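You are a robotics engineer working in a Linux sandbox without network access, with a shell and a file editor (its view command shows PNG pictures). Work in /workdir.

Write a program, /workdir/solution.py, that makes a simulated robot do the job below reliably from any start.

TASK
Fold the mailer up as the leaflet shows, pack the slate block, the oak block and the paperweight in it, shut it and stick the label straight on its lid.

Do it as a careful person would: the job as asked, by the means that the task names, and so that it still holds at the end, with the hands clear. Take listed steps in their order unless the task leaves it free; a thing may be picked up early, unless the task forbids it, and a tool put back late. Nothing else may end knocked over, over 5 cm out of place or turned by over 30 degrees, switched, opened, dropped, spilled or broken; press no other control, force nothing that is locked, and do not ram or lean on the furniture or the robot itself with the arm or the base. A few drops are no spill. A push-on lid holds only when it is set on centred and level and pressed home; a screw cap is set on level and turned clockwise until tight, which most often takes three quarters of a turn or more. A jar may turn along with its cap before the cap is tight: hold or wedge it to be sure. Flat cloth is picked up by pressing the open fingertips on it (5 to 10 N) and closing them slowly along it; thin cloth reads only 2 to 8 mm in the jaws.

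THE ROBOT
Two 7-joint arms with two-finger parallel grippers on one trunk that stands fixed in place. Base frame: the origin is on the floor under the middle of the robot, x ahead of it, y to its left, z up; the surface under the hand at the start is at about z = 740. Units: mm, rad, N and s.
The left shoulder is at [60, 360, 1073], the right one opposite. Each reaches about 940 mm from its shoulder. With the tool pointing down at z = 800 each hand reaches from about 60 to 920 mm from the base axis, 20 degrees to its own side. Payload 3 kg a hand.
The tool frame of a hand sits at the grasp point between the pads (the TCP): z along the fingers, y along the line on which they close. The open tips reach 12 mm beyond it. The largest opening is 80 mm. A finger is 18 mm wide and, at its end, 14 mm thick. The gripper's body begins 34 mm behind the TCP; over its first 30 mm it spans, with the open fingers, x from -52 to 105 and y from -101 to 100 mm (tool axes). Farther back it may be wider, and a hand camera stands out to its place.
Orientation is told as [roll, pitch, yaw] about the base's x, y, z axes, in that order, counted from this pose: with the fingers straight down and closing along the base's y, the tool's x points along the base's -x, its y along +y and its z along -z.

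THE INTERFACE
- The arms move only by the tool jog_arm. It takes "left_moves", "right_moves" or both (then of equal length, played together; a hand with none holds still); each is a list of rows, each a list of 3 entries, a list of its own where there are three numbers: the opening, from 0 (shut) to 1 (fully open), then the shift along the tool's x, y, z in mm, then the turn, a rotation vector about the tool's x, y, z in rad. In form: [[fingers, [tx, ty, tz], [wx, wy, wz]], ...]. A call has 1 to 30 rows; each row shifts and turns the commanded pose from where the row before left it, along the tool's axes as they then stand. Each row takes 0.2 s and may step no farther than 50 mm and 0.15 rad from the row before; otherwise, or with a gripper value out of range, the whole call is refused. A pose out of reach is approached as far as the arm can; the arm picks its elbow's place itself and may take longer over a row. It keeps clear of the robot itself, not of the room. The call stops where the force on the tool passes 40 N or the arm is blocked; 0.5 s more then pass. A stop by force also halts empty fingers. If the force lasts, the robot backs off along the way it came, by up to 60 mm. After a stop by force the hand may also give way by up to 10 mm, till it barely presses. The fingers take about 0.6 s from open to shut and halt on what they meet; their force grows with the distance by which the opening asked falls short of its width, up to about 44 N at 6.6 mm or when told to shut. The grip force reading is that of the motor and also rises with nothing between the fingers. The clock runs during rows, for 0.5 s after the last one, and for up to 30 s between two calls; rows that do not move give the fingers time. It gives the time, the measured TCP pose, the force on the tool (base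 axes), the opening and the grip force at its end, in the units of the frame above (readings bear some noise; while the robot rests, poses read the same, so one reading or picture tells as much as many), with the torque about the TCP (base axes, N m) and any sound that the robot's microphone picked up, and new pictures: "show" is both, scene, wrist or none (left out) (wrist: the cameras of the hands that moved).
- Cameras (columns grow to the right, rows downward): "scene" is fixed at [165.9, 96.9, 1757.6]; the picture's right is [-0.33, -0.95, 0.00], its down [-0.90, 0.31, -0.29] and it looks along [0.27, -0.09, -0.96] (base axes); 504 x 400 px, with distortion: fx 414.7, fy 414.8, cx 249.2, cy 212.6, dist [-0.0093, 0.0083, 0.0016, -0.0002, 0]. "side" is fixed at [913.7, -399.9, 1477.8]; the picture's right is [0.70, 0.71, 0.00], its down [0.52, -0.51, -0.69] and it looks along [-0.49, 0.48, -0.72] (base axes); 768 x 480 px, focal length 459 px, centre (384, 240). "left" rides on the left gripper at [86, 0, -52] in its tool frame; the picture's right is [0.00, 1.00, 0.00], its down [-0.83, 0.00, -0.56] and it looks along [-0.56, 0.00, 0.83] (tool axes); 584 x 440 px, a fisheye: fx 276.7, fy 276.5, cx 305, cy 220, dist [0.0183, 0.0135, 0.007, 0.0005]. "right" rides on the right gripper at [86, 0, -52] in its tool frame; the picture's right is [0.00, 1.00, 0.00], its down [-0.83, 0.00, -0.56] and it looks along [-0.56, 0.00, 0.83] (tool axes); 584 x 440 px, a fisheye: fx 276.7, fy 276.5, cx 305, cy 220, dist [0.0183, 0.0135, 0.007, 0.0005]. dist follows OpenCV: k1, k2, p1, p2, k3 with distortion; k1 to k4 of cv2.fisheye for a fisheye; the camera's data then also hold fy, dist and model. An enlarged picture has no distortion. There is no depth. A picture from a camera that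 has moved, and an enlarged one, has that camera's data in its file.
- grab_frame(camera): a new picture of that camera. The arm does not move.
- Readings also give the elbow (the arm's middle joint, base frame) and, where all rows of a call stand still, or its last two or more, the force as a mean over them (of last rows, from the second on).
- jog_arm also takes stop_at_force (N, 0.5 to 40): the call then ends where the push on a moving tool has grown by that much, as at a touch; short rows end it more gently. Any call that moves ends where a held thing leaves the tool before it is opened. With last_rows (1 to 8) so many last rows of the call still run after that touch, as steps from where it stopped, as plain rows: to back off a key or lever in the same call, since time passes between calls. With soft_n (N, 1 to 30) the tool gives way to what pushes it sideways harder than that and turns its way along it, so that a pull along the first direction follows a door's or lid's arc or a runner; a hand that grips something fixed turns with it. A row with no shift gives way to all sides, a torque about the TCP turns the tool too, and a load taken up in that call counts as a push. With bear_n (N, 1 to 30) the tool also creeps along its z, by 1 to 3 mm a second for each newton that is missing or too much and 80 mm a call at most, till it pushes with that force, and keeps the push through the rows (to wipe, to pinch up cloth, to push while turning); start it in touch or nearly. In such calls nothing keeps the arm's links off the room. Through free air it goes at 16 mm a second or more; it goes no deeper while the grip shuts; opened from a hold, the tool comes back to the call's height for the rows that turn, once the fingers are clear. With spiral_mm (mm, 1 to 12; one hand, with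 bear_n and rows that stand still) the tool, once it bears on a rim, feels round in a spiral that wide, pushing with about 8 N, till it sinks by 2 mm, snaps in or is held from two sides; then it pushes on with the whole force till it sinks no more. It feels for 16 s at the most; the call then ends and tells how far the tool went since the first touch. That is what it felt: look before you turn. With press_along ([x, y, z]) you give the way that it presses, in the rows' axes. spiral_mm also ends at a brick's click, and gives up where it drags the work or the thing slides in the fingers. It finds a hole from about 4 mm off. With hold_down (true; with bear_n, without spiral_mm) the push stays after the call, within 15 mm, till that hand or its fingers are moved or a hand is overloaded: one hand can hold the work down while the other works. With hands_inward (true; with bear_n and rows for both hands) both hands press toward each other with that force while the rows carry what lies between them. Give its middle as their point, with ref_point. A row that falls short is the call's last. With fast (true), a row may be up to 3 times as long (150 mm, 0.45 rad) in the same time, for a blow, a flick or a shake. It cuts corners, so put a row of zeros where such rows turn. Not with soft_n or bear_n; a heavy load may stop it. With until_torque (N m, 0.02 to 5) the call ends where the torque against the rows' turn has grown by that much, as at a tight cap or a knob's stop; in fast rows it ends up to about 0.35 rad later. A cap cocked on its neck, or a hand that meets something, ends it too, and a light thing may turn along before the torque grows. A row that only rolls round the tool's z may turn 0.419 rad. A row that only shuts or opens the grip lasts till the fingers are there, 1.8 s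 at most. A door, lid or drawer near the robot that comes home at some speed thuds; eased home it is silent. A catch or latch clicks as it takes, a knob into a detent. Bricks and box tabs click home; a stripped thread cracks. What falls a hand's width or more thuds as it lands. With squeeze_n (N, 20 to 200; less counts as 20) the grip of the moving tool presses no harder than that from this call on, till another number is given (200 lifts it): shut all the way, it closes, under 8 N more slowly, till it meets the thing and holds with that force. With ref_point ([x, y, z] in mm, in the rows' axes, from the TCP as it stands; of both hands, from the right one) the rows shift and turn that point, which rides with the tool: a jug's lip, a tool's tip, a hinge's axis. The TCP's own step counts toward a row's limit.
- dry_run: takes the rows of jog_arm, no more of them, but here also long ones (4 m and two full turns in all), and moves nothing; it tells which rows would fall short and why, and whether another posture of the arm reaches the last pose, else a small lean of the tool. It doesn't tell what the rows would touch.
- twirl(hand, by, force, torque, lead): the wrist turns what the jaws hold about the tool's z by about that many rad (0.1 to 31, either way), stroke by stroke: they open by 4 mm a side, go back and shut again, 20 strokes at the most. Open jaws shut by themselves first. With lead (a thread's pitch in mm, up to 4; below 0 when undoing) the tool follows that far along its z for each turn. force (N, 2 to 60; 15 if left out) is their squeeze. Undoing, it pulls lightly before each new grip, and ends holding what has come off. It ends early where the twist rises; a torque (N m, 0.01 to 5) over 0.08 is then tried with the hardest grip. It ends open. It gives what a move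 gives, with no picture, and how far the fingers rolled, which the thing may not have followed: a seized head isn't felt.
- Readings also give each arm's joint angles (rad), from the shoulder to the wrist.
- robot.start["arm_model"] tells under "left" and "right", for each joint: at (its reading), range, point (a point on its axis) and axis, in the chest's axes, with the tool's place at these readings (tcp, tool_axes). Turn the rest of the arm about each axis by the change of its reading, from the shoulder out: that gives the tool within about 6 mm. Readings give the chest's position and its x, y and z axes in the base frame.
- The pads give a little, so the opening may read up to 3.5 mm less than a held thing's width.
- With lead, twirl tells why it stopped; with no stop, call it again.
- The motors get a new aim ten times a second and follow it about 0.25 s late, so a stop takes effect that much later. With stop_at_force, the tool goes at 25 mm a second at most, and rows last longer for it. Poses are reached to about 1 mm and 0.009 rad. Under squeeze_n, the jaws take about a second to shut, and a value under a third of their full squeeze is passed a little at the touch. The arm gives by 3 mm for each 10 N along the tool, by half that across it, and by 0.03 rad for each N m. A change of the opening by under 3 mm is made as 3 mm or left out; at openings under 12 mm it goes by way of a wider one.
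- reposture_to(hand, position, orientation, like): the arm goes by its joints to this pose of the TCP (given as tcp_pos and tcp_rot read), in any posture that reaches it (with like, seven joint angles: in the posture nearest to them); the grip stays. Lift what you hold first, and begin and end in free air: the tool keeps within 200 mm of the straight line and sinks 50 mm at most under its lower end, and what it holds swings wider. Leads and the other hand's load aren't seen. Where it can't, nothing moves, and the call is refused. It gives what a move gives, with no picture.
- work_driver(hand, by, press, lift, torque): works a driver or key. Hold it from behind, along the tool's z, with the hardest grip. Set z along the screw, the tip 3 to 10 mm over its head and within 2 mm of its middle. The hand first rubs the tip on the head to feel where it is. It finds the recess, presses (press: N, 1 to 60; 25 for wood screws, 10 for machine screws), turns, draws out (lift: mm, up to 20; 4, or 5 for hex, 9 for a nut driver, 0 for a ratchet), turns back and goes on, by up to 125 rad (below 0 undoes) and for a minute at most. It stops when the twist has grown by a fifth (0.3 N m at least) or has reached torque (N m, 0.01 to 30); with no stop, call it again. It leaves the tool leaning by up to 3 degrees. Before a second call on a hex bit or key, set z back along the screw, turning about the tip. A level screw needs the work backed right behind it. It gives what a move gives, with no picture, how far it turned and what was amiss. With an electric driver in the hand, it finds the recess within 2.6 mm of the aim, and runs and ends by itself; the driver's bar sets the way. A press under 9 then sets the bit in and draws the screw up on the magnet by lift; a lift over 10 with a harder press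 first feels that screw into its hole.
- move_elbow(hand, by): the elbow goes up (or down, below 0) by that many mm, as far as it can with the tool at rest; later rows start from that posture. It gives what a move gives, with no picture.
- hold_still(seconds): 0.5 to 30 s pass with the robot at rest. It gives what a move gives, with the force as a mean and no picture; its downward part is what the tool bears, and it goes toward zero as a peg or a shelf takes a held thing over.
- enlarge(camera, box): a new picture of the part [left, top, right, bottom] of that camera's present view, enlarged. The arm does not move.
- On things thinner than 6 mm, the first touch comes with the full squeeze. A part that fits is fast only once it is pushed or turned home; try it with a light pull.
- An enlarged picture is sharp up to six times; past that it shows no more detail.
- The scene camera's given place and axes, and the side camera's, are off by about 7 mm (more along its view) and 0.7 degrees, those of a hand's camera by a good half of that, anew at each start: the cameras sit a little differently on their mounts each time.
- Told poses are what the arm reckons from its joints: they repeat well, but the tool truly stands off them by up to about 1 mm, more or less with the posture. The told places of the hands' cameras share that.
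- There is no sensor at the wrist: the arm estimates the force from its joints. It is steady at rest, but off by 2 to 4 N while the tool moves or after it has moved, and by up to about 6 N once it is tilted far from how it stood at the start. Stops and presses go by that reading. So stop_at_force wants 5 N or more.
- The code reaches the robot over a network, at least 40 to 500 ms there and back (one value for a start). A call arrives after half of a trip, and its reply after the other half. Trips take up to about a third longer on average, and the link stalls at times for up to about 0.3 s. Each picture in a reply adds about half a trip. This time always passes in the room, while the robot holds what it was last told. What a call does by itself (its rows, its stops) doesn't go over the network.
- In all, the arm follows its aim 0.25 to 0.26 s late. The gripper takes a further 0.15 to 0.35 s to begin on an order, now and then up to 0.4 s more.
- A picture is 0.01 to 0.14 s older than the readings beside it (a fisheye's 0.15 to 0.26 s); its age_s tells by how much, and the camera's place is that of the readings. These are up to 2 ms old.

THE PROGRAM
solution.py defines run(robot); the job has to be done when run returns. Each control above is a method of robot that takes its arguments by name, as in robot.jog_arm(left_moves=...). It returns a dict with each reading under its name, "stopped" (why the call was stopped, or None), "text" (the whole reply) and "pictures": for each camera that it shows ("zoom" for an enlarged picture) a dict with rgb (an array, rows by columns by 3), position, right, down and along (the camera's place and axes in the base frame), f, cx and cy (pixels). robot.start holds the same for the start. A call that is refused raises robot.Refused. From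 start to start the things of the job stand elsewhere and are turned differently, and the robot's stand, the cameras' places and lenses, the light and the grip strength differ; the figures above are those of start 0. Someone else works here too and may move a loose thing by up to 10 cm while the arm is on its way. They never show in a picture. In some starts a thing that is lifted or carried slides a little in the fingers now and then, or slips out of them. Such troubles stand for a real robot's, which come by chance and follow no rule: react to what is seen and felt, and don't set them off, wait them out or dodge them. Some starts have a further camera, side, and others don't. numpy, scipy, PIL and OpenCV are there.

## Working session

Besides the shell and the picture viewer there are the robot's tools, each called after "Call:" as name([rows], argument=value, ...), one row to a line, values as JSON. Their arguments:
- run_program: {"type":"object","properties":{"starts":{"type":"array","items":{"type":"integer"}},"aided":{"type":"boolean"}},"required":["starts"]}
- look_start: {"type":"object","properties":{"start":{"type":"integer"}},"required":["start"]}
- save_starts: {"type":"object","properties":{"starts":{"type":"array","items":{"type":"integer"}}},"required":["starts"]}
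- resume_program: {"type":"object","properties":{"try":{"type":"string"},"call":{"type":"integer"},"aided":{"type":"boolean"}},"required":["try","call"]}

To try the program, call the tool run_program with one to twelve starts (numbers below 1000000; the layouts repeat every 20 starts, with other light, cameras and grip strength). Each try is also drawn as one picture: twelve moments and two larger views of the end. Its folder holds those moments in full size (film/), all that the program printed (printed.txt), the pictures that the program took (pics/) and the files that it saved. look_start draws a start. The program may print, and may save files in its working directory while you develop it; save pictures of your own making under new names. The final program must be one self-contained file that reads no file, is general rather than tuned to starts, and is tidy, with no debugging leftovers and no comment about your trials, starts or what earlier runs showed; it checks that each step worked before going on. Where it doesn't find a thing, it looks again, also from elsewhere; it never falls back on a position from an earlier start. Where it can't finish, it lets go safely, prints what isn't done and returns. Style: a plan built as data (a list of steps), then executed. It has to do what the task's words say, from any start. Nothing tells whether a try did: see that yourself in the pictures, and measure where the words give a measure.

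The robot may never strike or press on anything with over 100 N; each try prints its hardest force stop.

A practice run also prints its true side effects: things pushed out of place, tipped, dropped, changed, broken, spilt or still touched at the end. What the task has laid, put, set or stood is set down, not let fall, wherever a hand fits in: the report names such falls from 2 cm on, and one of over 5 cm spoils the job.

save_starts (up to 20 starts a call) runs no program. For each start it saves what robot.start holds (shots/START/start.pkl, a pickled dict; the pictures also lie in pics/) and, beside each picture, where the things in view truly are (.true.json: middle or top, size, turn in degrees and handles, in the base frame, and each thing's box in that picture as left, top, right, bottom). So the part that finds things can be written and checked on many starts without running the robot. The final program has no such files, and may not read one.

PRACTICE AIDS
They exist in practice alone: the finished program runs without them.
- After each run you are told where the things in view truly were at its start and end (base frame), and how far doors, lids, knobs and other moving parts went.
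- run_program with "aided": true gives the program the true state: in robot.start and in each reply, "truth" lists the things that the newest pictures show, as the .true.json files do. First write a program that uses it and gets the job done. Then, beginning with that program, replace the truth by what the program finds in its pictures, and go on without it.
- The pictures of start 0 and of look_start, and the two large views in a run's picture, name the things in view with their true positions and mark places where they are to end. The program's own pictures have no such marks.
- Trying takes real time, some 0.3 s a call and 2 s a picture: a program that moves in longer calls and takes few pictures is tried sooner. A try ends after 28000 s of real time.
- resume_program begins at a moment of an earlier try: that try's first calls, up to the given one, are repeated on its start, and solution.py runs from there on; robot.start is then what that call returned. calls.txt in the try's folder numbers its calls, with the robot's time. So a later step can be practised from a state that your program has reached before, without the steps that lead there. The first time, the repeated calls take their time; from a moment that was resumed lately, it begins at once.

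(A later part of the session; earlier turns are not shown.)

```bash
cd /workdir && cat src/20_steps.py src/25_arms.py src/60_job.py
```

```text
# ================================================================ the steps that plans are made of

Within = namedtuple('Within', 'place')              # the poses of the next steps are in this frame
Reach = namedtuple('Reach', 'hand pose height')     # up to that height, across in a chosen posture, and down
Move = namedtuple('Move', 'paths speed options')    # {hand: poses} in step, at `speed` mm a row
Touch = namedtuple('Touch', 'hand pose')            # feels for the height of what lies under the pose
Press = namedtuple('Press', 'hand force')           # bears down with this force
Wait = namedtuple('Wait', 'seconds')
Call = namedtuple('Call', 'function')               # function(job) senses, corrects or raises Setback


def move(hand, poses, speed, **options):
    return Move({hand: poses if isinstance(poses, list) else [poses]}, speed, options)


def raised_to(pose, height):
    return vec(*pose[0][:2], max(pose[0][2], TABLE + height)), pose[1], pose[2]


def in_step(now, paths, length, angle):
    """Cuts the paths of one hand or both into rows: a list of {hand: pose}."""
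    rows, now = [], {hand: now[hand] for hand in paths}
    for i in range(max(map(len, paths.values()))):
        goals = {hand: path[min(i, len(path) - 1)] for hand, path in paths.items()}
        twists = {hand: Rotation.from_matrix(now[hand][1].T @ goal[1]).as_rotvec() for hand, goal in goals.items()}
        count = max(max(np.linalg.norm(goals[hand][0] - now[hand][0]) / length, np.linalg.norm(twists[hand]) / angle)
                    for hand in goals)
        count = max(1, int(np.ceil(count - 1e-6)))
        for share in np.arange(1, count + 1) / count:
            rows.append({hand: (now[hand][0] + share * (goal[0] - now[hand][0]),
                                now[hand][1] @ Rotation.from_rotvec(share * twists[hand]).as_matrix(), goal[2])
                         for hand, goal in goals.items()})
        now = goals
    return rows


class Rehearsal:
    """Plays steps on the model of the arms. Chooses the posture in which each Reach arrives, and
    tells the least margin (mm) that is then kept to the room, the other arm and the joints' ends."""

    ENOUGH = 45.

    def __init__(self, steps, aims):
        self.frames, self.legs = [dict(aims)], [[hand, None, 0] for hand in HANDS]
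        place, now = BASE, dict(aims)
        for index, step in enumerate(steps):
            if isinstance(step, Within):
                place = step.place
            elif isinstance(step, Move):
                self.play(now, {hand: [place.pose(pose) for pose in path] for hand, path in step.paths.items()})
            elif isinstance(step, Touch):
                self.play(now, {step.hand: [place.pose(step.pose)]})
            elif isinstance(step, Reach):
                goal = place.pose(step.pose)
                self.play(now, {step.hand: [raised_to(now[step.hand], step.height)]})
                self.frames.append(dict(now))
                now[step.hand] = raised_to(goal, step.height)
                self.legs.append([step.hand, index, len(self.frames)])
                self.frames.append(dict(now))
                self.play(now, {step.hand: [goal]})
        self.frames.append(dict(now))

    def play(self, now, paths):
        for row in in_step(now, paths, 50, .2):
            now.update(row)
            last = self.frames[-1]
            if any(np.linalg.norm(now[h][0] - last[h][0]) > 22 or abs(now[h][1] - last[h][1]).max() > .1 for h in row):
                self.frames.append(dict(now))

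    def hand_balls(self):
        poses = {id(pose): pose for hand, index, first in self.legs if index is not None
                 for pose in self.poses_of(hand, first)}.values()
        return np.vstack([np.c_[p + Linkage.HAND[:, :3] @ R.T, Linkage.HAND[:, 3]] for p, R, _ in poses])

    def poses_of(self, hand, first):
        end = min([start for h, _, start in self.legs if h == hand and start > first] + [len(self.frames)])
        return [frame[hand] for frame in self.frames[first:end]]

    @staticmethod
    def own_margin(linkage, q, boxes, cloud, with_hand=False):
        balls = linkage.balls(q.reshape(-1, 7)).reshape(*q.shape[:-1], -1, 4)
        outer = balls[..., FOREARM.start:, :] if with_hand else balls[..., FOREARM, :]
        margins = [200 * linkage.slack(q), clearance(outer, boxes), cloud_clearance(outer, cloud),
                   (outer[..., 2] - outer[..., 3]).min(-1) - TABLE,
                   gap(balls[..., UPPER_ARM, :], balls[..., FOREARM.stop - 5:, :]) - 20]
        return np.min(margins, (0, 1)), balls

    def try_leg(self, linkage, starts, poses, boxes, cloud):
        """The best few of these postures: their margins, and their joints and balls at each pose."""
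        q, track, strain, last = starts, [], np.zeros(len(starts)), None
        for pose in poses:
            if pose is not last:
                after, miss = linkage.follow(q, *pose[:2])
                strain = np.maximum(strain, np.maximum(abs(after - q).max(1) / .7, miss / 25))
                q, last = after, pose
                track.append(q)
        margins, balls = self.own_margin(linkage, np.array(track), boxes, cloud)
        margins = np.minimum(margins, 80 * (1 - strain))
        times = np.cumsum([a is not b for a, b in zip(poses, [None] + poses)]) - 1
        best = np.argsort(abs(starts - linkage.rest)[:, :6].sum(1) - np.minimum(margins, self.ENOUGH))[:12]
        return margins[best], np.array(track)[times][:, best], balls[times][:, best]

    def choose(self, linkages, joints, boxes, cloud, at_least=-np.inf):
        """Returns the margin, and the posture for each Reach by its place in the list of steps."""
        options, balls = [], {hand: np.zeros((len(self.frames), HAND.start + len(Linkage.HAND), 4)) for hand in HANDS}
        for hand, index, first in self.legs:
            poses, linkage = self.poses_of(hand, first), linkages[hand]
            starts = joints[hand][None] if index is None else linkage.postures(*poses[0][:2], joints[hand])
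            if not len(starts):
                return -999., None
            options.append(self.try_leg(linkage, starts, poses, boxes, cloud))
            if index is not None and options[-1][0].max() < at_least:
                return options[-1][0].max(), None
            balls[hand][first:first + len(poses)] = options[-1][2][:, 0]
        for _ in range(2):
            least, postures, now = np.inf, {}, dict(joints)
            for (hand, index, first), (margins, track, swept) in zip(self.legs, options):
                other = balls[HANDS[hand == 'left']][first:first + len(track), None]
                margins, effort = np.minimum(margins, gap_between_arms(swept, other).min(0) - 15), 0
                if index is not None:
                    way = np.linspace(now[hand], track[0], 7)
                    free, passing = self.own_margin(linkages[hand], way[1:-1], boxes, cloud, with_hand=True)
                    tcps = linkages[hand].forward(way.reshape(-1, 7))[0].reshape(7, -1, 3)
                    astray = np.linalg.norm(tcps - np.linspace(tcps[0], tcps[-1], 7), axis=2).max(0)
                    margins = np.min([margins, free, gap(passing, other[:1]).min(0) - 15, 220 - astray], 0)
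                    effort = abs(track[0] - now[hand]).sum(1) + abs(track[0] - linkages[hand].rest)[:, :6].sum(1)
                best = np.argmax(np.minimum(margins, self.ENOUGH) - effort)
                postures[index], now[hand] = track[0, best], track[-1, best]
                balls[hand][first:first + len(track)] = swept[:, best]
                if index is not None or len(track) > 1 and abs(track[-1] - track[0]).max() > .3:
                    least = min(least, margins[best])
        return least, postures


# ================================================================ moving the arms

class Arms:
    """Moves the hands through poses given in the base frame, and keeps the latest readings."""

    def __init__(self, robot):
        self.robot, self.last = robot, robot.start
        self.aim = {hand: (*self.pose(hand), FULL if self.width(hand) > 78 else self.width(hand)) for hand in HANDS}
        self.heard = ''

    def pose(self, hand):
        return vec(*self.last[hand + '_tcp_pos']), Rotation.from_euler('xyz', self.last[hand + '_tcp_rot']).as_matrix() @ DOWN

    def push(self, hand):
        return -vec(*self.last[hand + '_wrist_force'])

    def width(self, hand):
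        return self.last[hand + '_gripper_width']

    def joints(self):
        return {hand: vec(*self.last[hand + '_joint angles']) for hand in HANDS}

    def call(self, name, **arguments):
        try:
            self.last = getattr(self.robot, name)(**arguments)
        except self.robot.Refused as refusal:
            raise Setback(f'{name} was refused: {refusal}')
        self.heard += ' '.join(line for line in self.last['text'].split('\n') if 'heard' in line)

    def take_pose_as_aim(self, *hands):
        for hand in hands:
            self.aim[hand] = (*self.pose(hand), self.aim[hand][2])

    def go(self, paths, speed=45., turn=.145, **options):
        """Plays the paths. Returns whether a touch that was asked for ended them."""
        rows = in_step(self.aim, paths, speed, turn)
        while rows:
            moves = {hand + '_moves': [] for hand in paths}
            for row in rows[:30]:
                for hand, (p, R, opening) in row.items():
                    start, axes, _ = self.aim[hand]
                    moves[hand + '_moves'].append([float(np.clip(opening / FULL, 0, 1)), (axes.T @ (p - start)).tolist(),
                                                   Rotation.from_matrix(axes.T @ R).as_rotvec().tolist()])
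                self.aim.update(row)
            self.call('jog_arm', **moves, **options)
            stop = self.last['stopped']
            if stop or 'out of reach' in self.last['text']:
                self.take_pose_as_aim(*paths)
                if stop and 'as much as was asked' in stop:
                    return True
                if not stop or 'left the tool' not in stop:
                    raise Setback(stop or 'a pose was out of reach')
                if not all(path[-1][2] == 0 for path in paths.values()):
                    return self.go({hand: path[-1:] for hand, path in paths.items()}, speed, turn, **options)
                raise Setback('the jaws lost what they held')
            rows = rows[30:]
        return False

    def swing(self, hand, pose, posture):
        """Goes by the joints to a pose in free air."""
        angles = Rotation.from_matrix(pose[1] @ DOWN).as_euler('xyz')
        self.call('reposture_to', hand=hand, position=pose[0].tolist(), orientation=angles.tolist(), like=posture.tolist())
        if self.last['stopped'] or np.linalg.norm(self.pose(hand)[0] - pose[0]) > 5:
            self.take_pose_as_aim(hand)
            raise Setback(self.last['stopped'] or 'a pose was not reached')
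        self.aim[hand] = (*pose[:2], self.aim[hand][2])


# ================================================================ carrying plans out

class Job:
    def __init__(self, robot):
        self.arms = Arms(robot)
        self.linkages = {hand: Linkage(robot.start, hand) for hand in HANDS}
        self.frame, self.posture = BASE, None
        self.offset, self.tare = ({hand: np.zeros(3) for hand in HANDS} for _ in range(2))

    def execute(self, steps, postures):
        self.frame = BASE
        for index, step in enumerate(steps):
            self.posture = postures.get(index)
            getattr(self, type(step).__name__.lower())(*step)

    def within(self, place):
        self.frame = place

    def reach(self, hand, pose, height):
        goal, now = self.frame.pose(pose), self.arms.aim[hand]
        self.offset[hand] = np.zeros(3)
        if now[0][2] < TABLE + height - 1:
            self.arms.go({hand: [raised_to(now, height)]})
        self.arms.swing(hand, raised_to(goal, height), self.posture)
        if goal[0][2] < TABLE + height - 1 or abs(goal[2] - now[2]) > 1:
            self.arms.go({hand: [raised_to(goal, height), goal]})

    def move(self, paths, speed, options=()):
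        return self.arms.go({hand: [self.frame.pose(shifted(pose, *self.offset[hand])) for pose in path]
                             for hand, path in paths.items()}, speed, **dict(options))

    def push(self, hand):
        return self.arms.push(hand) @ self.frame.axes

    def touch(self, hand, pose):
        self.tare[hand] = self.push(hand)
        if not self.move({hand: [shifted(pose, z=-8)]}, 2.5, {'stop_at_force': 5}):
            raise Setback(f'the {hand} hand felt nothing under it')
        self.offset[hand][2] = self.frame.local(self.arms.pose(hand)[0])[2] - pose[0][2]

    def press(self, hand, force):
        for _ in range(3):
            lack = force - self.push(hand) @ -Z
            if lack > 3:
                self.arms.go({hand: [shifted(self.arms.aim[hand], z=-min(lack / 2.8, 7))]}, 2)

    def wait(self, seconds):
        self.arms.call('hold_still', seconds=seconds)

    def call(self, function):
        function(self)
```

```bash
cd /workdir && cat src/40_folds.py
```

```text
# ================================================================ plans for folding
# Each is written for the working hand at the mailer's +x end; the other end is its mirror image.

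LOW, HIGH = 150., 300.          # heights for crossing over the flat blank and over the upright lid


def grip(hand, pose, least=.8, most=6.):
    """Shuts the jaws and makes sure that something of the right thickness is in them."""
    def check(job):
        if not least <= job.arms.width(hand) <= most:
            raise Setback(f'the {hand} jaws shut to {job.arms.width(hand):.0f} mm')
    return [move(hand, opened(pose, 0), 10, squeeze_n=200), Call(check)]


def bear_down(hand, pose, force):
    return [Touch(hand, pose), Press(hand, force)]


def let_up(hand, pose):
    return move(hand, shifted(pose, z=14), 4)


# ---------------------------------------------------------------- the front wall

def floor_hold(x, turn):
    return tip_at(vec(x, 28, BOARD), -Z, attitude(turn - 90, 33, turn + 90), FULL)


def loosen_front(angles, holder, worker, turn, force=12.):
    """Lifts the front wall's edge off the table by the friction of a pad's corner, till the crease gives."""
    R = attitude(-65)
    corner = R @ vec(np.sign(R[1, 0]) * 8.6, finger_towards(R, -Y) * FULL / 2, 12)

    def edge(wall, overlap, z=.4):
        return on_panel('front', {'front': wall}, 78, FRONT_EDGE + overlap) - corner + z * Z, R, FULL

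    def bear_on_edge(job):
        before = job.push(worker)
        job.move({worker: [edge(0, 6)]}, 1.5)
        job.offset[worker] += np.clip((force - (job.push(worker) - before) @ Y) / 1.3, -1, 10) * Y

    hold = floor_hold(30, turn)
    return [Reach(holder, shifted(hold, z=7), LOW), Reach(worker, edge(0, -10, 7), LOW),
            Touch(worker, edge(0, -10, 0)), move(worker, edge(0, -10, 3), 10), *bear_down(holder, hold, 24),
            move(worker, [edge(0, -8), edge(0, -3)], 3), Call(bear_on_edge), move(worker, edge(0, 6), 1.5),
            move(worker, [edge(wall, 6) for wall in (8, 12, 20, 24, 28, 32, 36, 40)], 3),
            move(worker, [edge(30, 4), edge(20, 2), edge(14, -3), edge(14, -20), edge(14, -20, 30)], 4),
            let_up(holder, hold)]


def raise_front(angles, holder, worker, turn, skew):
    """Gets a fingertip under the loosened wall and folds it far enough over that it springs back upright."""
    def behind(wall, overlap=None):
        R = attitude(skew * np.interp(wall, [90, 141], [25, 12]) - 90, 8, -90)
        frame = panel_frame('front', {'front': wall})[0]
        edge = on_panel('front', {'front': wall}, 80 if skew > 0 else np.interp(wall, [40, 100], [35, 72]), FRONT_EDGE)
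        overlap = np.interp(wall, [30, 70, 90], [6, 4, 1.5]) if overlap is None else overlap
        depth, push, finger = np.interp(wall, [8, 14, 40, 80], [5, 8, 8, 12]), frame[:, 2], finger_towards(R, -X)
        if R[:, 2] @ push >= 0:
            return tip_at(edge + depth * frame[:, 1] + overlap * push, push, R, FULL, finger)
        across = unit(np.cross(R[:, 2], np.cross(-frame[:, 1], push)))
        return tip_at(edge + depth * R[:, 2] + overlap * across, across, R, FULL, finger)

    hold = floor_hold(-40, turn)
    return [Reach(holder, shifted(hold, z=7), LOW), Reach(worker, shifted(behind(8, -10), z=6), LOW),
            *bear_down(holder, hold, 20), move(worker, [behind(8, -10), behind(8)], 3),
            move(worker, [behind(wall) for wall in (14, 22, 30)], 4), move(worker, [behind(wall) for wall in (40, 50, 60)], 6),
            move(worker, [behind(wall) for wall in range(70, 131, 10)], 10), move(worker, behind(141), 4), Wait(8),
            move(worker, [behind(wall) for wall in range(125, 64, -15)]
                 + [shifted(behind(65), y=-10), shifted(behind(65), y=-10, z=60)], 14),
            let_up(holder, hold)]


def front_pinch(angles, x=-52, lean=25, depth=18):
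    """The jaws astride the front wall, clear of the work at the +x end."""
    return (on_panel('front', angles, x, FRONT_EDGE + depth, BOARD / 2),
            rot(X, 90 - angles['front']) @ attitude(180, lean, 180), 50)


def take_front(hand, pinch, height):
    before = shifted(pinch, y=-15)
    return [Reach(hand, backed(before, 50), height), move(hand, [before, pinch], 15), *grip(hand, pinch)]


def leave_front(hand, pinch):
    before = shifted(pinch, y=-15)
    return [move(hand, pinch, 10), move(hand, [before, backed(before, 55)], 20)]


def tilted(pinch, angle, lift):
    """The pinch that tips the whole mailer up about the foot of its front wall."""
    foot, turn = vec(0, -51.5, BOARD / 2), rot(X, angle)
    return foot + turn @ (pinch[0] - foot) + lift * Z, turn @ pinch[1], 0


def slide(angles, hand, start, goal):
    """Draws the mailer over the table by its front wall."""
    pinch = front_pinch(angles)
    held = shifted(opened(pinch, 0), z=2)
    way = [start.local_pose(start.towards(goal, share).pose(held)) for share in np.linspace(0, 1, 9)]
    return [*take_front(hand, pinch, HIGH if angles.get('back', 0) > 20 else LOW), move(hand, way, 15, turn=.07),
            Within(goal), move(hand, opened(pinch, 0), 4), *leave_front(hand, pinch)]


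# ---------------------------------------------------------------- the back wall

def raise_back(angles, holder, worker):
    """Tips the blank up to get a finger under the tuck, then swings the back wall over by that long lever."""
    def lever(wall, bend=1., out=0):
        R = attitude(-90, np.interp(wall, [15, 60, 120], [56, 50, 40]), 0)
        chain, finger = {'back': wall, 'lid': 10 * bend, 'tuck': 2 * bend}, finger_towards(R, X)
        edge = on_panel('tuck', chain, 77.5 + out - np.interp(wall, [60, 110], [0, 6]), np.interp(wall, [30, 70, 120], [245, 258, 250]))
        corners = list(product((-8.7, 8.7), (0, finger * 14), (0, 22)))
        return edge - support(R, corners, panel_normal('tuck', chain)) - R @ vec(0, finger * FULL / 2, -10), R, FULL

    pinch = front_pinch(angles, -30, 0, 20)
    on_floor = tip_at(vec(-45, 0, BOARD), -Z, attitude(-90, 14, 90), 50)
    on_flap = tip_at(vec(-175, 0, BOARD), -Z, attitude(180, 20, 180), 66)
    return [*take_front(holder, pinch, LOW), move(holder, [tilted(pinch, 5, 30), tilted(pinch, 42, 40)], 15, turn=.1),
            Reach(worker, lever(13, 0, 55), 170), move(worker, lever(13, 0), 15),
            move(holder, [tilted(pinch, 25, 25), tilted(pinch, 0, 0)], 15, turn=.1), *leave_front(holder, pinch),
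            Reach(holder, shifted(on_floor, z=25), 130), move(holder, shifted(on_floor, z=7), 6), *bear_down(holder, on_floor, 16),
            move(worker, [lever(wall) for wall in (10, 16, 25, 35, 45, 55, 66)], 18),
            move(worker, [lever(50, .6), lever(38, .3), lever(28, .1)], 25), let_up(holder, on_floor),
            Reach(holder, shifted(on_flap, z=7), 130), *bear_down(holder, on_flap, 18),
            move(worker, [lever(wall, min(1, (wall - 20) / 40)) for wall in range(40, 131, 10)], 18),
            move(worker, lever(139), 8), Wait(8),
            move(worker, [lever(wall, (wall - 75) / 60) for wall in range(130, 70, -10)] + [lever(70, 0), lever(70, 0, 70)], 25),
            let_up(holder, on_flap)]


# ---------------------------------------------------------------- the side walls

def fold_ears(angles, holder, worker):
    """Hooks each ear part of the way in, then folds both over so that they spring back square."""
    def between(x, y, opening, turn=0):
        R = attitude(180 + turn, 54, turn)
        return vec(x, y, 18) - 12 * R[:, 2], R, opening

    def hook(end, ear, radius, opening=0, turn=0):
        R, cos, sin = between(0, 0, 0, turn)[1], np.cos(np.radians(ear)), np.sin(np.radians(ear))
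        point = vec(90 + radius * cos + 1.5 * sin, end * (52 - radius * sin + 1.5 * cos), 18)
        return tip_at(point, vec(-sin, -end * cos, 0), R, opening, finger_towards(R, end * Y) if opening else 0)

    def back(ear, radius):
        return hook(1, ear, radius, np.interp(ear, [0, 30, 50, 70], [66, 52, 36, 30]), np.interp(ear, [30, 90], [0, 22]))

    def front(ear, radius):
        return hook(-1, ear, radius)

    pinch = front_pinch(angles)
    return [*take_front(holder, pinch, HIGH), Reach(worker, shifted(between(163, 27, 72), z=10), HIGH),
            move(worker, between(118, 27, 72), 15),
            move(worker, [back(*at) for at in ((0, 26), (30, 28), (50, 32), (70, 35), (92, 34))], 8),
            move(worker, [back(65, 37), back(40, 38), shifted(back(35, 38), x=40)], 15),
            move(worker, [shifted(front(0, 26), 45, -20), shifted(front(0, 26), y=-20)], 25),
            move(worker, [front(*at) for at in ((0, 26), (30, 28), (50, 30), (70, 32), (90, 30))], 8),
            move(worker, [front(65, 32), front(38, 34), shifted(front(35, 34), x=35)], 15),
            move(worker, between(150, 2, 70), 20),
            *[move(worker, between(x, 0, opening), 8)
              for x, opening in ((118, 70), (112, 50), (100, 30), (85, 20), (72, 20), (72, 40), (69, 56))],
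            Wait(8), move(worker, between(72, 0, 20), 10), move(worker, [between(135, 0, 20), shifted(between(175, 0, 20), z=60)], 15),
            *leave_front(holder, pinch)]


def side_angles(outer, rolled):
    rim = min(.55 * rolled, 90)
    return {('outer', 1): outer, ('rim', 1): rim, ('inner', 1): rolled - rim}


def raise_side(angles, holder, worker):
    """Lifts the mailer to get a pad under the side flap's end, and creases the outer wall upward."""
    def under(outer, bend=1., out=0):
        R, flap = attitude(-90, np.interp(outer, [30, 80], [40, 22]), 0), side_angles(outer, 14 * bend)
        edge = on_panel(('inner', 1), flap, FLAP_EDGE, -20) + out * X
        return (edge - support(R, [(0, 0, 0), (0, 0, 18)], panel_normal(('inner', 1), flap))
                - R @ vec(0, finger_towards(R, X) * FULL / 2, -6), R, FULL)

    pinch = front_pinch(angles)
    return [*take_front(holder, pinch, HIGH), move(holder, tilted(pinch, 20, 40), 25),
            Reach(worker, under(10, 0, 40), HIGH), move(worker, under(10, 0), 15), move(holder, opened(pinch, 0), 10, turn=.07),
            move(worker, [under(12, .5)] + [under(outer) for outer in (18, 30, 45, 60, 80)], 12),
            move(worker, [under(60, .6), under(40, 0), under(30, 0), under(30, 0, 35), shifted(under(30, 0, 35), z=50)], 20),
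            *leave_front(holder, pinch)]


def roll_side(angles, holder, worker):
    """Rolls the inner wall over the ears and presses its tab home. Until one side is locked the back wall
    leans outward, so the holding hand then keeps it upright by the tuck."""
    def rolling(outer, rolled):
        R, flap = attitude(-90, np.interp(rolled, [0, 90, 135], [20, 12, 0]), 0), side_angles(outer, rolled)
        push, finger = panel_normal(('inner', 1), flap), finger_towards(R, -X)
        if rolled < 20:
            return (on_panel(('inner', 1), flap, FLAP_EDGE, -22) - support(R, [(0, 0, 0), (0, -finger * 5.5, 22)], push)
                    - R @ vec(0, finger * 45.5, -10), R, 52)
        return tip_at(on_panel(('inner', 1), flap, 167.1 + np.interp(rolled, [20, 90, 135], [43, 47, 56]), -22), push, R, 52, finger)

    def astride(opening, z=41):
        return vec(min(95.5 - opening / 2, 90), -22, z), attitude(-90), opening

    def by_tuck(wall, opening=0, forward=0):
        return on_panel('tuck', {'back': wall}, -45, TUCK_EDGE - 20, BOARD / 2), rot(X, wall - 90 + forward) @ attitude(180), opening

    if angles['back'] < 85:
        pinch, upright = by_tuck(angles['back'], 70, min(14, 90 - angles['back'])), shifted(by_tuck(93), z=-1)
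        hold = [Reach(holder, backed(pinch, 40), HIGH), move(holder, pinch, 15), *grip(holder, pinch),
                move(holder, [by_tuck(wall) for wall in np.linspace(angles['back'], 85, 3)[1:]] + [upright], 10)]
        let_go = [move(holder, opened(upright, 40), 10), move(holder, backed(opened(upright, 40), 50), 20)]
    else:
        hold, let_go = take_front(holder, front_pinch(angles), HIGH), leave_front(holder, front_pinch(angles))
    return [*hold, Reach(worker, shifted(rolling(38, 0), x=20), HIGH),
            move(worker, [rolling(*at) for at in ((38, 0), (50, 6), (70, 12), (90, 15), (90, 30), (90, 50))], 10),
            move(worker, [rolling(90, rolled) for rolled in (70, 90, 110, 128)], 8),
            move(worker, [astride(opening) for opening in (52, 52, 42, 42, 32, 32, 22, 22)], 5),
            move(worker, [astride(0, 39)] * 4, 5, squeeze_n=200), move(worker, astride(0, 29), 2),
            move(worker, opened(astride(0, 29), 24), 2), move(worker, opened(astride(0, 26), 24), 1),
            move(worker, opened(astride(0, 106), 24), 15), *let_go]


# ---------------------------------------------------------------- the lid
# Nothing latches the lid: the spring of its wings and its tuck holds it, so these are creased no further than need be.

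def lid_angles(lid, tuck=0, wing=0):
    return {'back': 90, 'lid': lid, 'tuck': tuck, ('wing', 1): wing}


def tuck_pinch(lid, tuck, opening=0, ahead=0):
    return (on_panel('tuck', lid_angles(lid, tuck), -45, TUCK_EDGE - 20, BOARD / 2),
            rot(X, lid + tuck + ahead) @ attitude(180), opening)


def take_tuck(hand, angles):
    pinch = tuck_pinch(angles.get('lid', 0), angles.get('tuck', 0), 44, -min(10, angles.get('tuck', 0)))
    return [Reach(hand, backed(pinch, 45), HIGH), move(hand, pinch, 15), *grip(hand, pinch)]


def leave_tuck(hand, lid, tuck):
    pinch = tuck_pinch(lid, tuck, 44, -10)
    return [move(hand, opened(pinch, 0), 12, turn=.1), move(hand, pinch, 10), move(hand, backed(pinch, 50), 20)]


def crease_tuck(angles, holder, worker):
    """Here the holding hand is at the +x end."""
    pinch = mirrored(front_pinch(angles))
    return [*take_front(holder, pinch, HIGH), *take_tuck(worker, angles),
            move(worker, [tuck_pinch(lid, tuck, ahead=3) for lid, tuck in ((-3, 12), (-6, 25), (-9, 45), (-11, 65), (-12, 86))], 12, turn=.1),
            Wait(6), *leave_tuck(worker, -2, 52), *leave_front(holder, pinch)]


def crease_lid(angles, worker):
    return [*take_tuck(worker, angles),
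            move(worker, [tuck_pinch(lid, tuck) for lid, tuck in ((20, 28), (35, 22), (50, 20), (62, 20))], 12, turn=.1),
            Wait(8), move(worker, tuck_pinch(48, 30), 12, turn=.1), *leave_tuck(worker, 36, 42)]


def on_wing(wing, lid):
    R, bent = rot(X, .7 * lid) @ attitude(-90, 32, 0), lid_angles(lid, wing=wing)
    return tip_at(on_panel(('wing', 1), bent, 127, 177), panel_normal(('wing', 1), bent), R, FULL, finger_towards(R, -X))


def crease_wing(angles, holder, worker):
    lid = 14
    return [*take_tuck(holder, angles), move(holder, tuck_pinch(lid, 22), 12, turn=.1),
            Reach(worker, shifted(on_wing(-15, lid), 30, 0, 60), HIGH), move(worker, on_wing(-15, lid), 20),
            move(worker, [on_wing(wing, lid) for wing in (0, 20, 40, 60, 80, 92)], 8),
            move(worker, [on_wing(60, lid), on_wing(35, lid), shifted(on_wing(35, lid), 30, 0, 80)], 12),
            *leave_tuck(holder, 28, 42)]


def put_wings_in(angles, holder, worker):
    """Both hands press the wings square and draw the lid down till the side walls have them."""
    def both(poses, speed):
        return Move({worker: poses, holder: [mirrored(pose) for pose in poses]}, speed, {'turn': .06})

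    start = shifted(on_wing(25, angles['lid']), 20, 0, 50)
    return [Reach(worker, start, HIGH), Reach(holder, mirrored(start), HIGH), both([on_wing(25, angles['lid'])], 15),
            both([on_wing(*at) for at in ((55, 24), (75, 20), (95, 20), (95, 30), (95, 40), (70, 40))], 6),
            both([shifted(on_wing(70, 40), 25), shifted(on_wing(70, 40), 70, 0, 90)], 15)]


def shut_lid(angles, holder, worker):
    """Rolls the tuck down with one finger and shuts the lid with the other."""
    def on_tuck(lid, tuck, radius, back=0, opening=None):
        R, bent = rot(X, -back) @ attitude(0), lid_angles(lid, tuck)
        point = on_panel('tuck', bent, 22, LID_EDGE + radius)
        if opening is None:
            hinge, corner = on_panel('lid', bent, 0, 118.3), on_panel('lid', bent, 0, LID_EDGE)
            opening = np.interp(point[2], [hinge[2], corner[2]], [hinge[1], corner[1]]) - point[1]
        return point - R @ vec(0, finger_towards(R, -Y) * opening / 2, 12), R, opening

    def on_lid(lid, spare):
        point = on_panel('lid', lid_angles(lid), 22, LID_EDGE - 48)
        opening = point[1] - on_panel('lid', lid_angles(lid), 0, LID_EDGE, BOARD / 2)[1] + BOARD / 2 + spare
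        return point + vec(0, -opening / 2, 12), attitude(0), opening

    start = on_tuck(angles['lid'], min(angles['tuck'] - 8, 60), 46, 15, 78)
    rolling = ((40, 55, 46, 10, 78), (42, 70, 46, 5, 78), (44, 85, 46, 0, 78), (46, 100, 46, 0, 78), (48, 113, 44), (55, 113, 36), (62, 112, 28))
    closing = ((66, 8), (72, 12), (80, 14), (86, 16), (90, 16))
    R = attitude(180, 22, 180)
    rim = vec(-96.5, 0, 69.5) - 12 * R[:, 2], R, 56
    return [Reach(holder, backed(rim, 30), HIGH), move(holder, shifted(rim, z=6), 8), *bear_down(holder, rim, 14),
            Reach(worker, shifted(start, z=30), HIGH), move(worker, start, 10),
            *[move(worker, [on_tuck(*at)] * 2, 5) for at in rolling], *[move(worker, [on_lid(*at)] * 2, 4) for at in closing],
            move(worker, shifted(on_lid(90, 16), z=-6), 2), Wait(10), move(worker, shifted(on_lid(90, 16), z=6), 3),
            move(worker, shifted(on_lid(90, 16), z=60), 15), Wait(3), move(holder, backed(rim, 14), 4), move(holder, backed(rim, 50), 15), Wait(3)]
```

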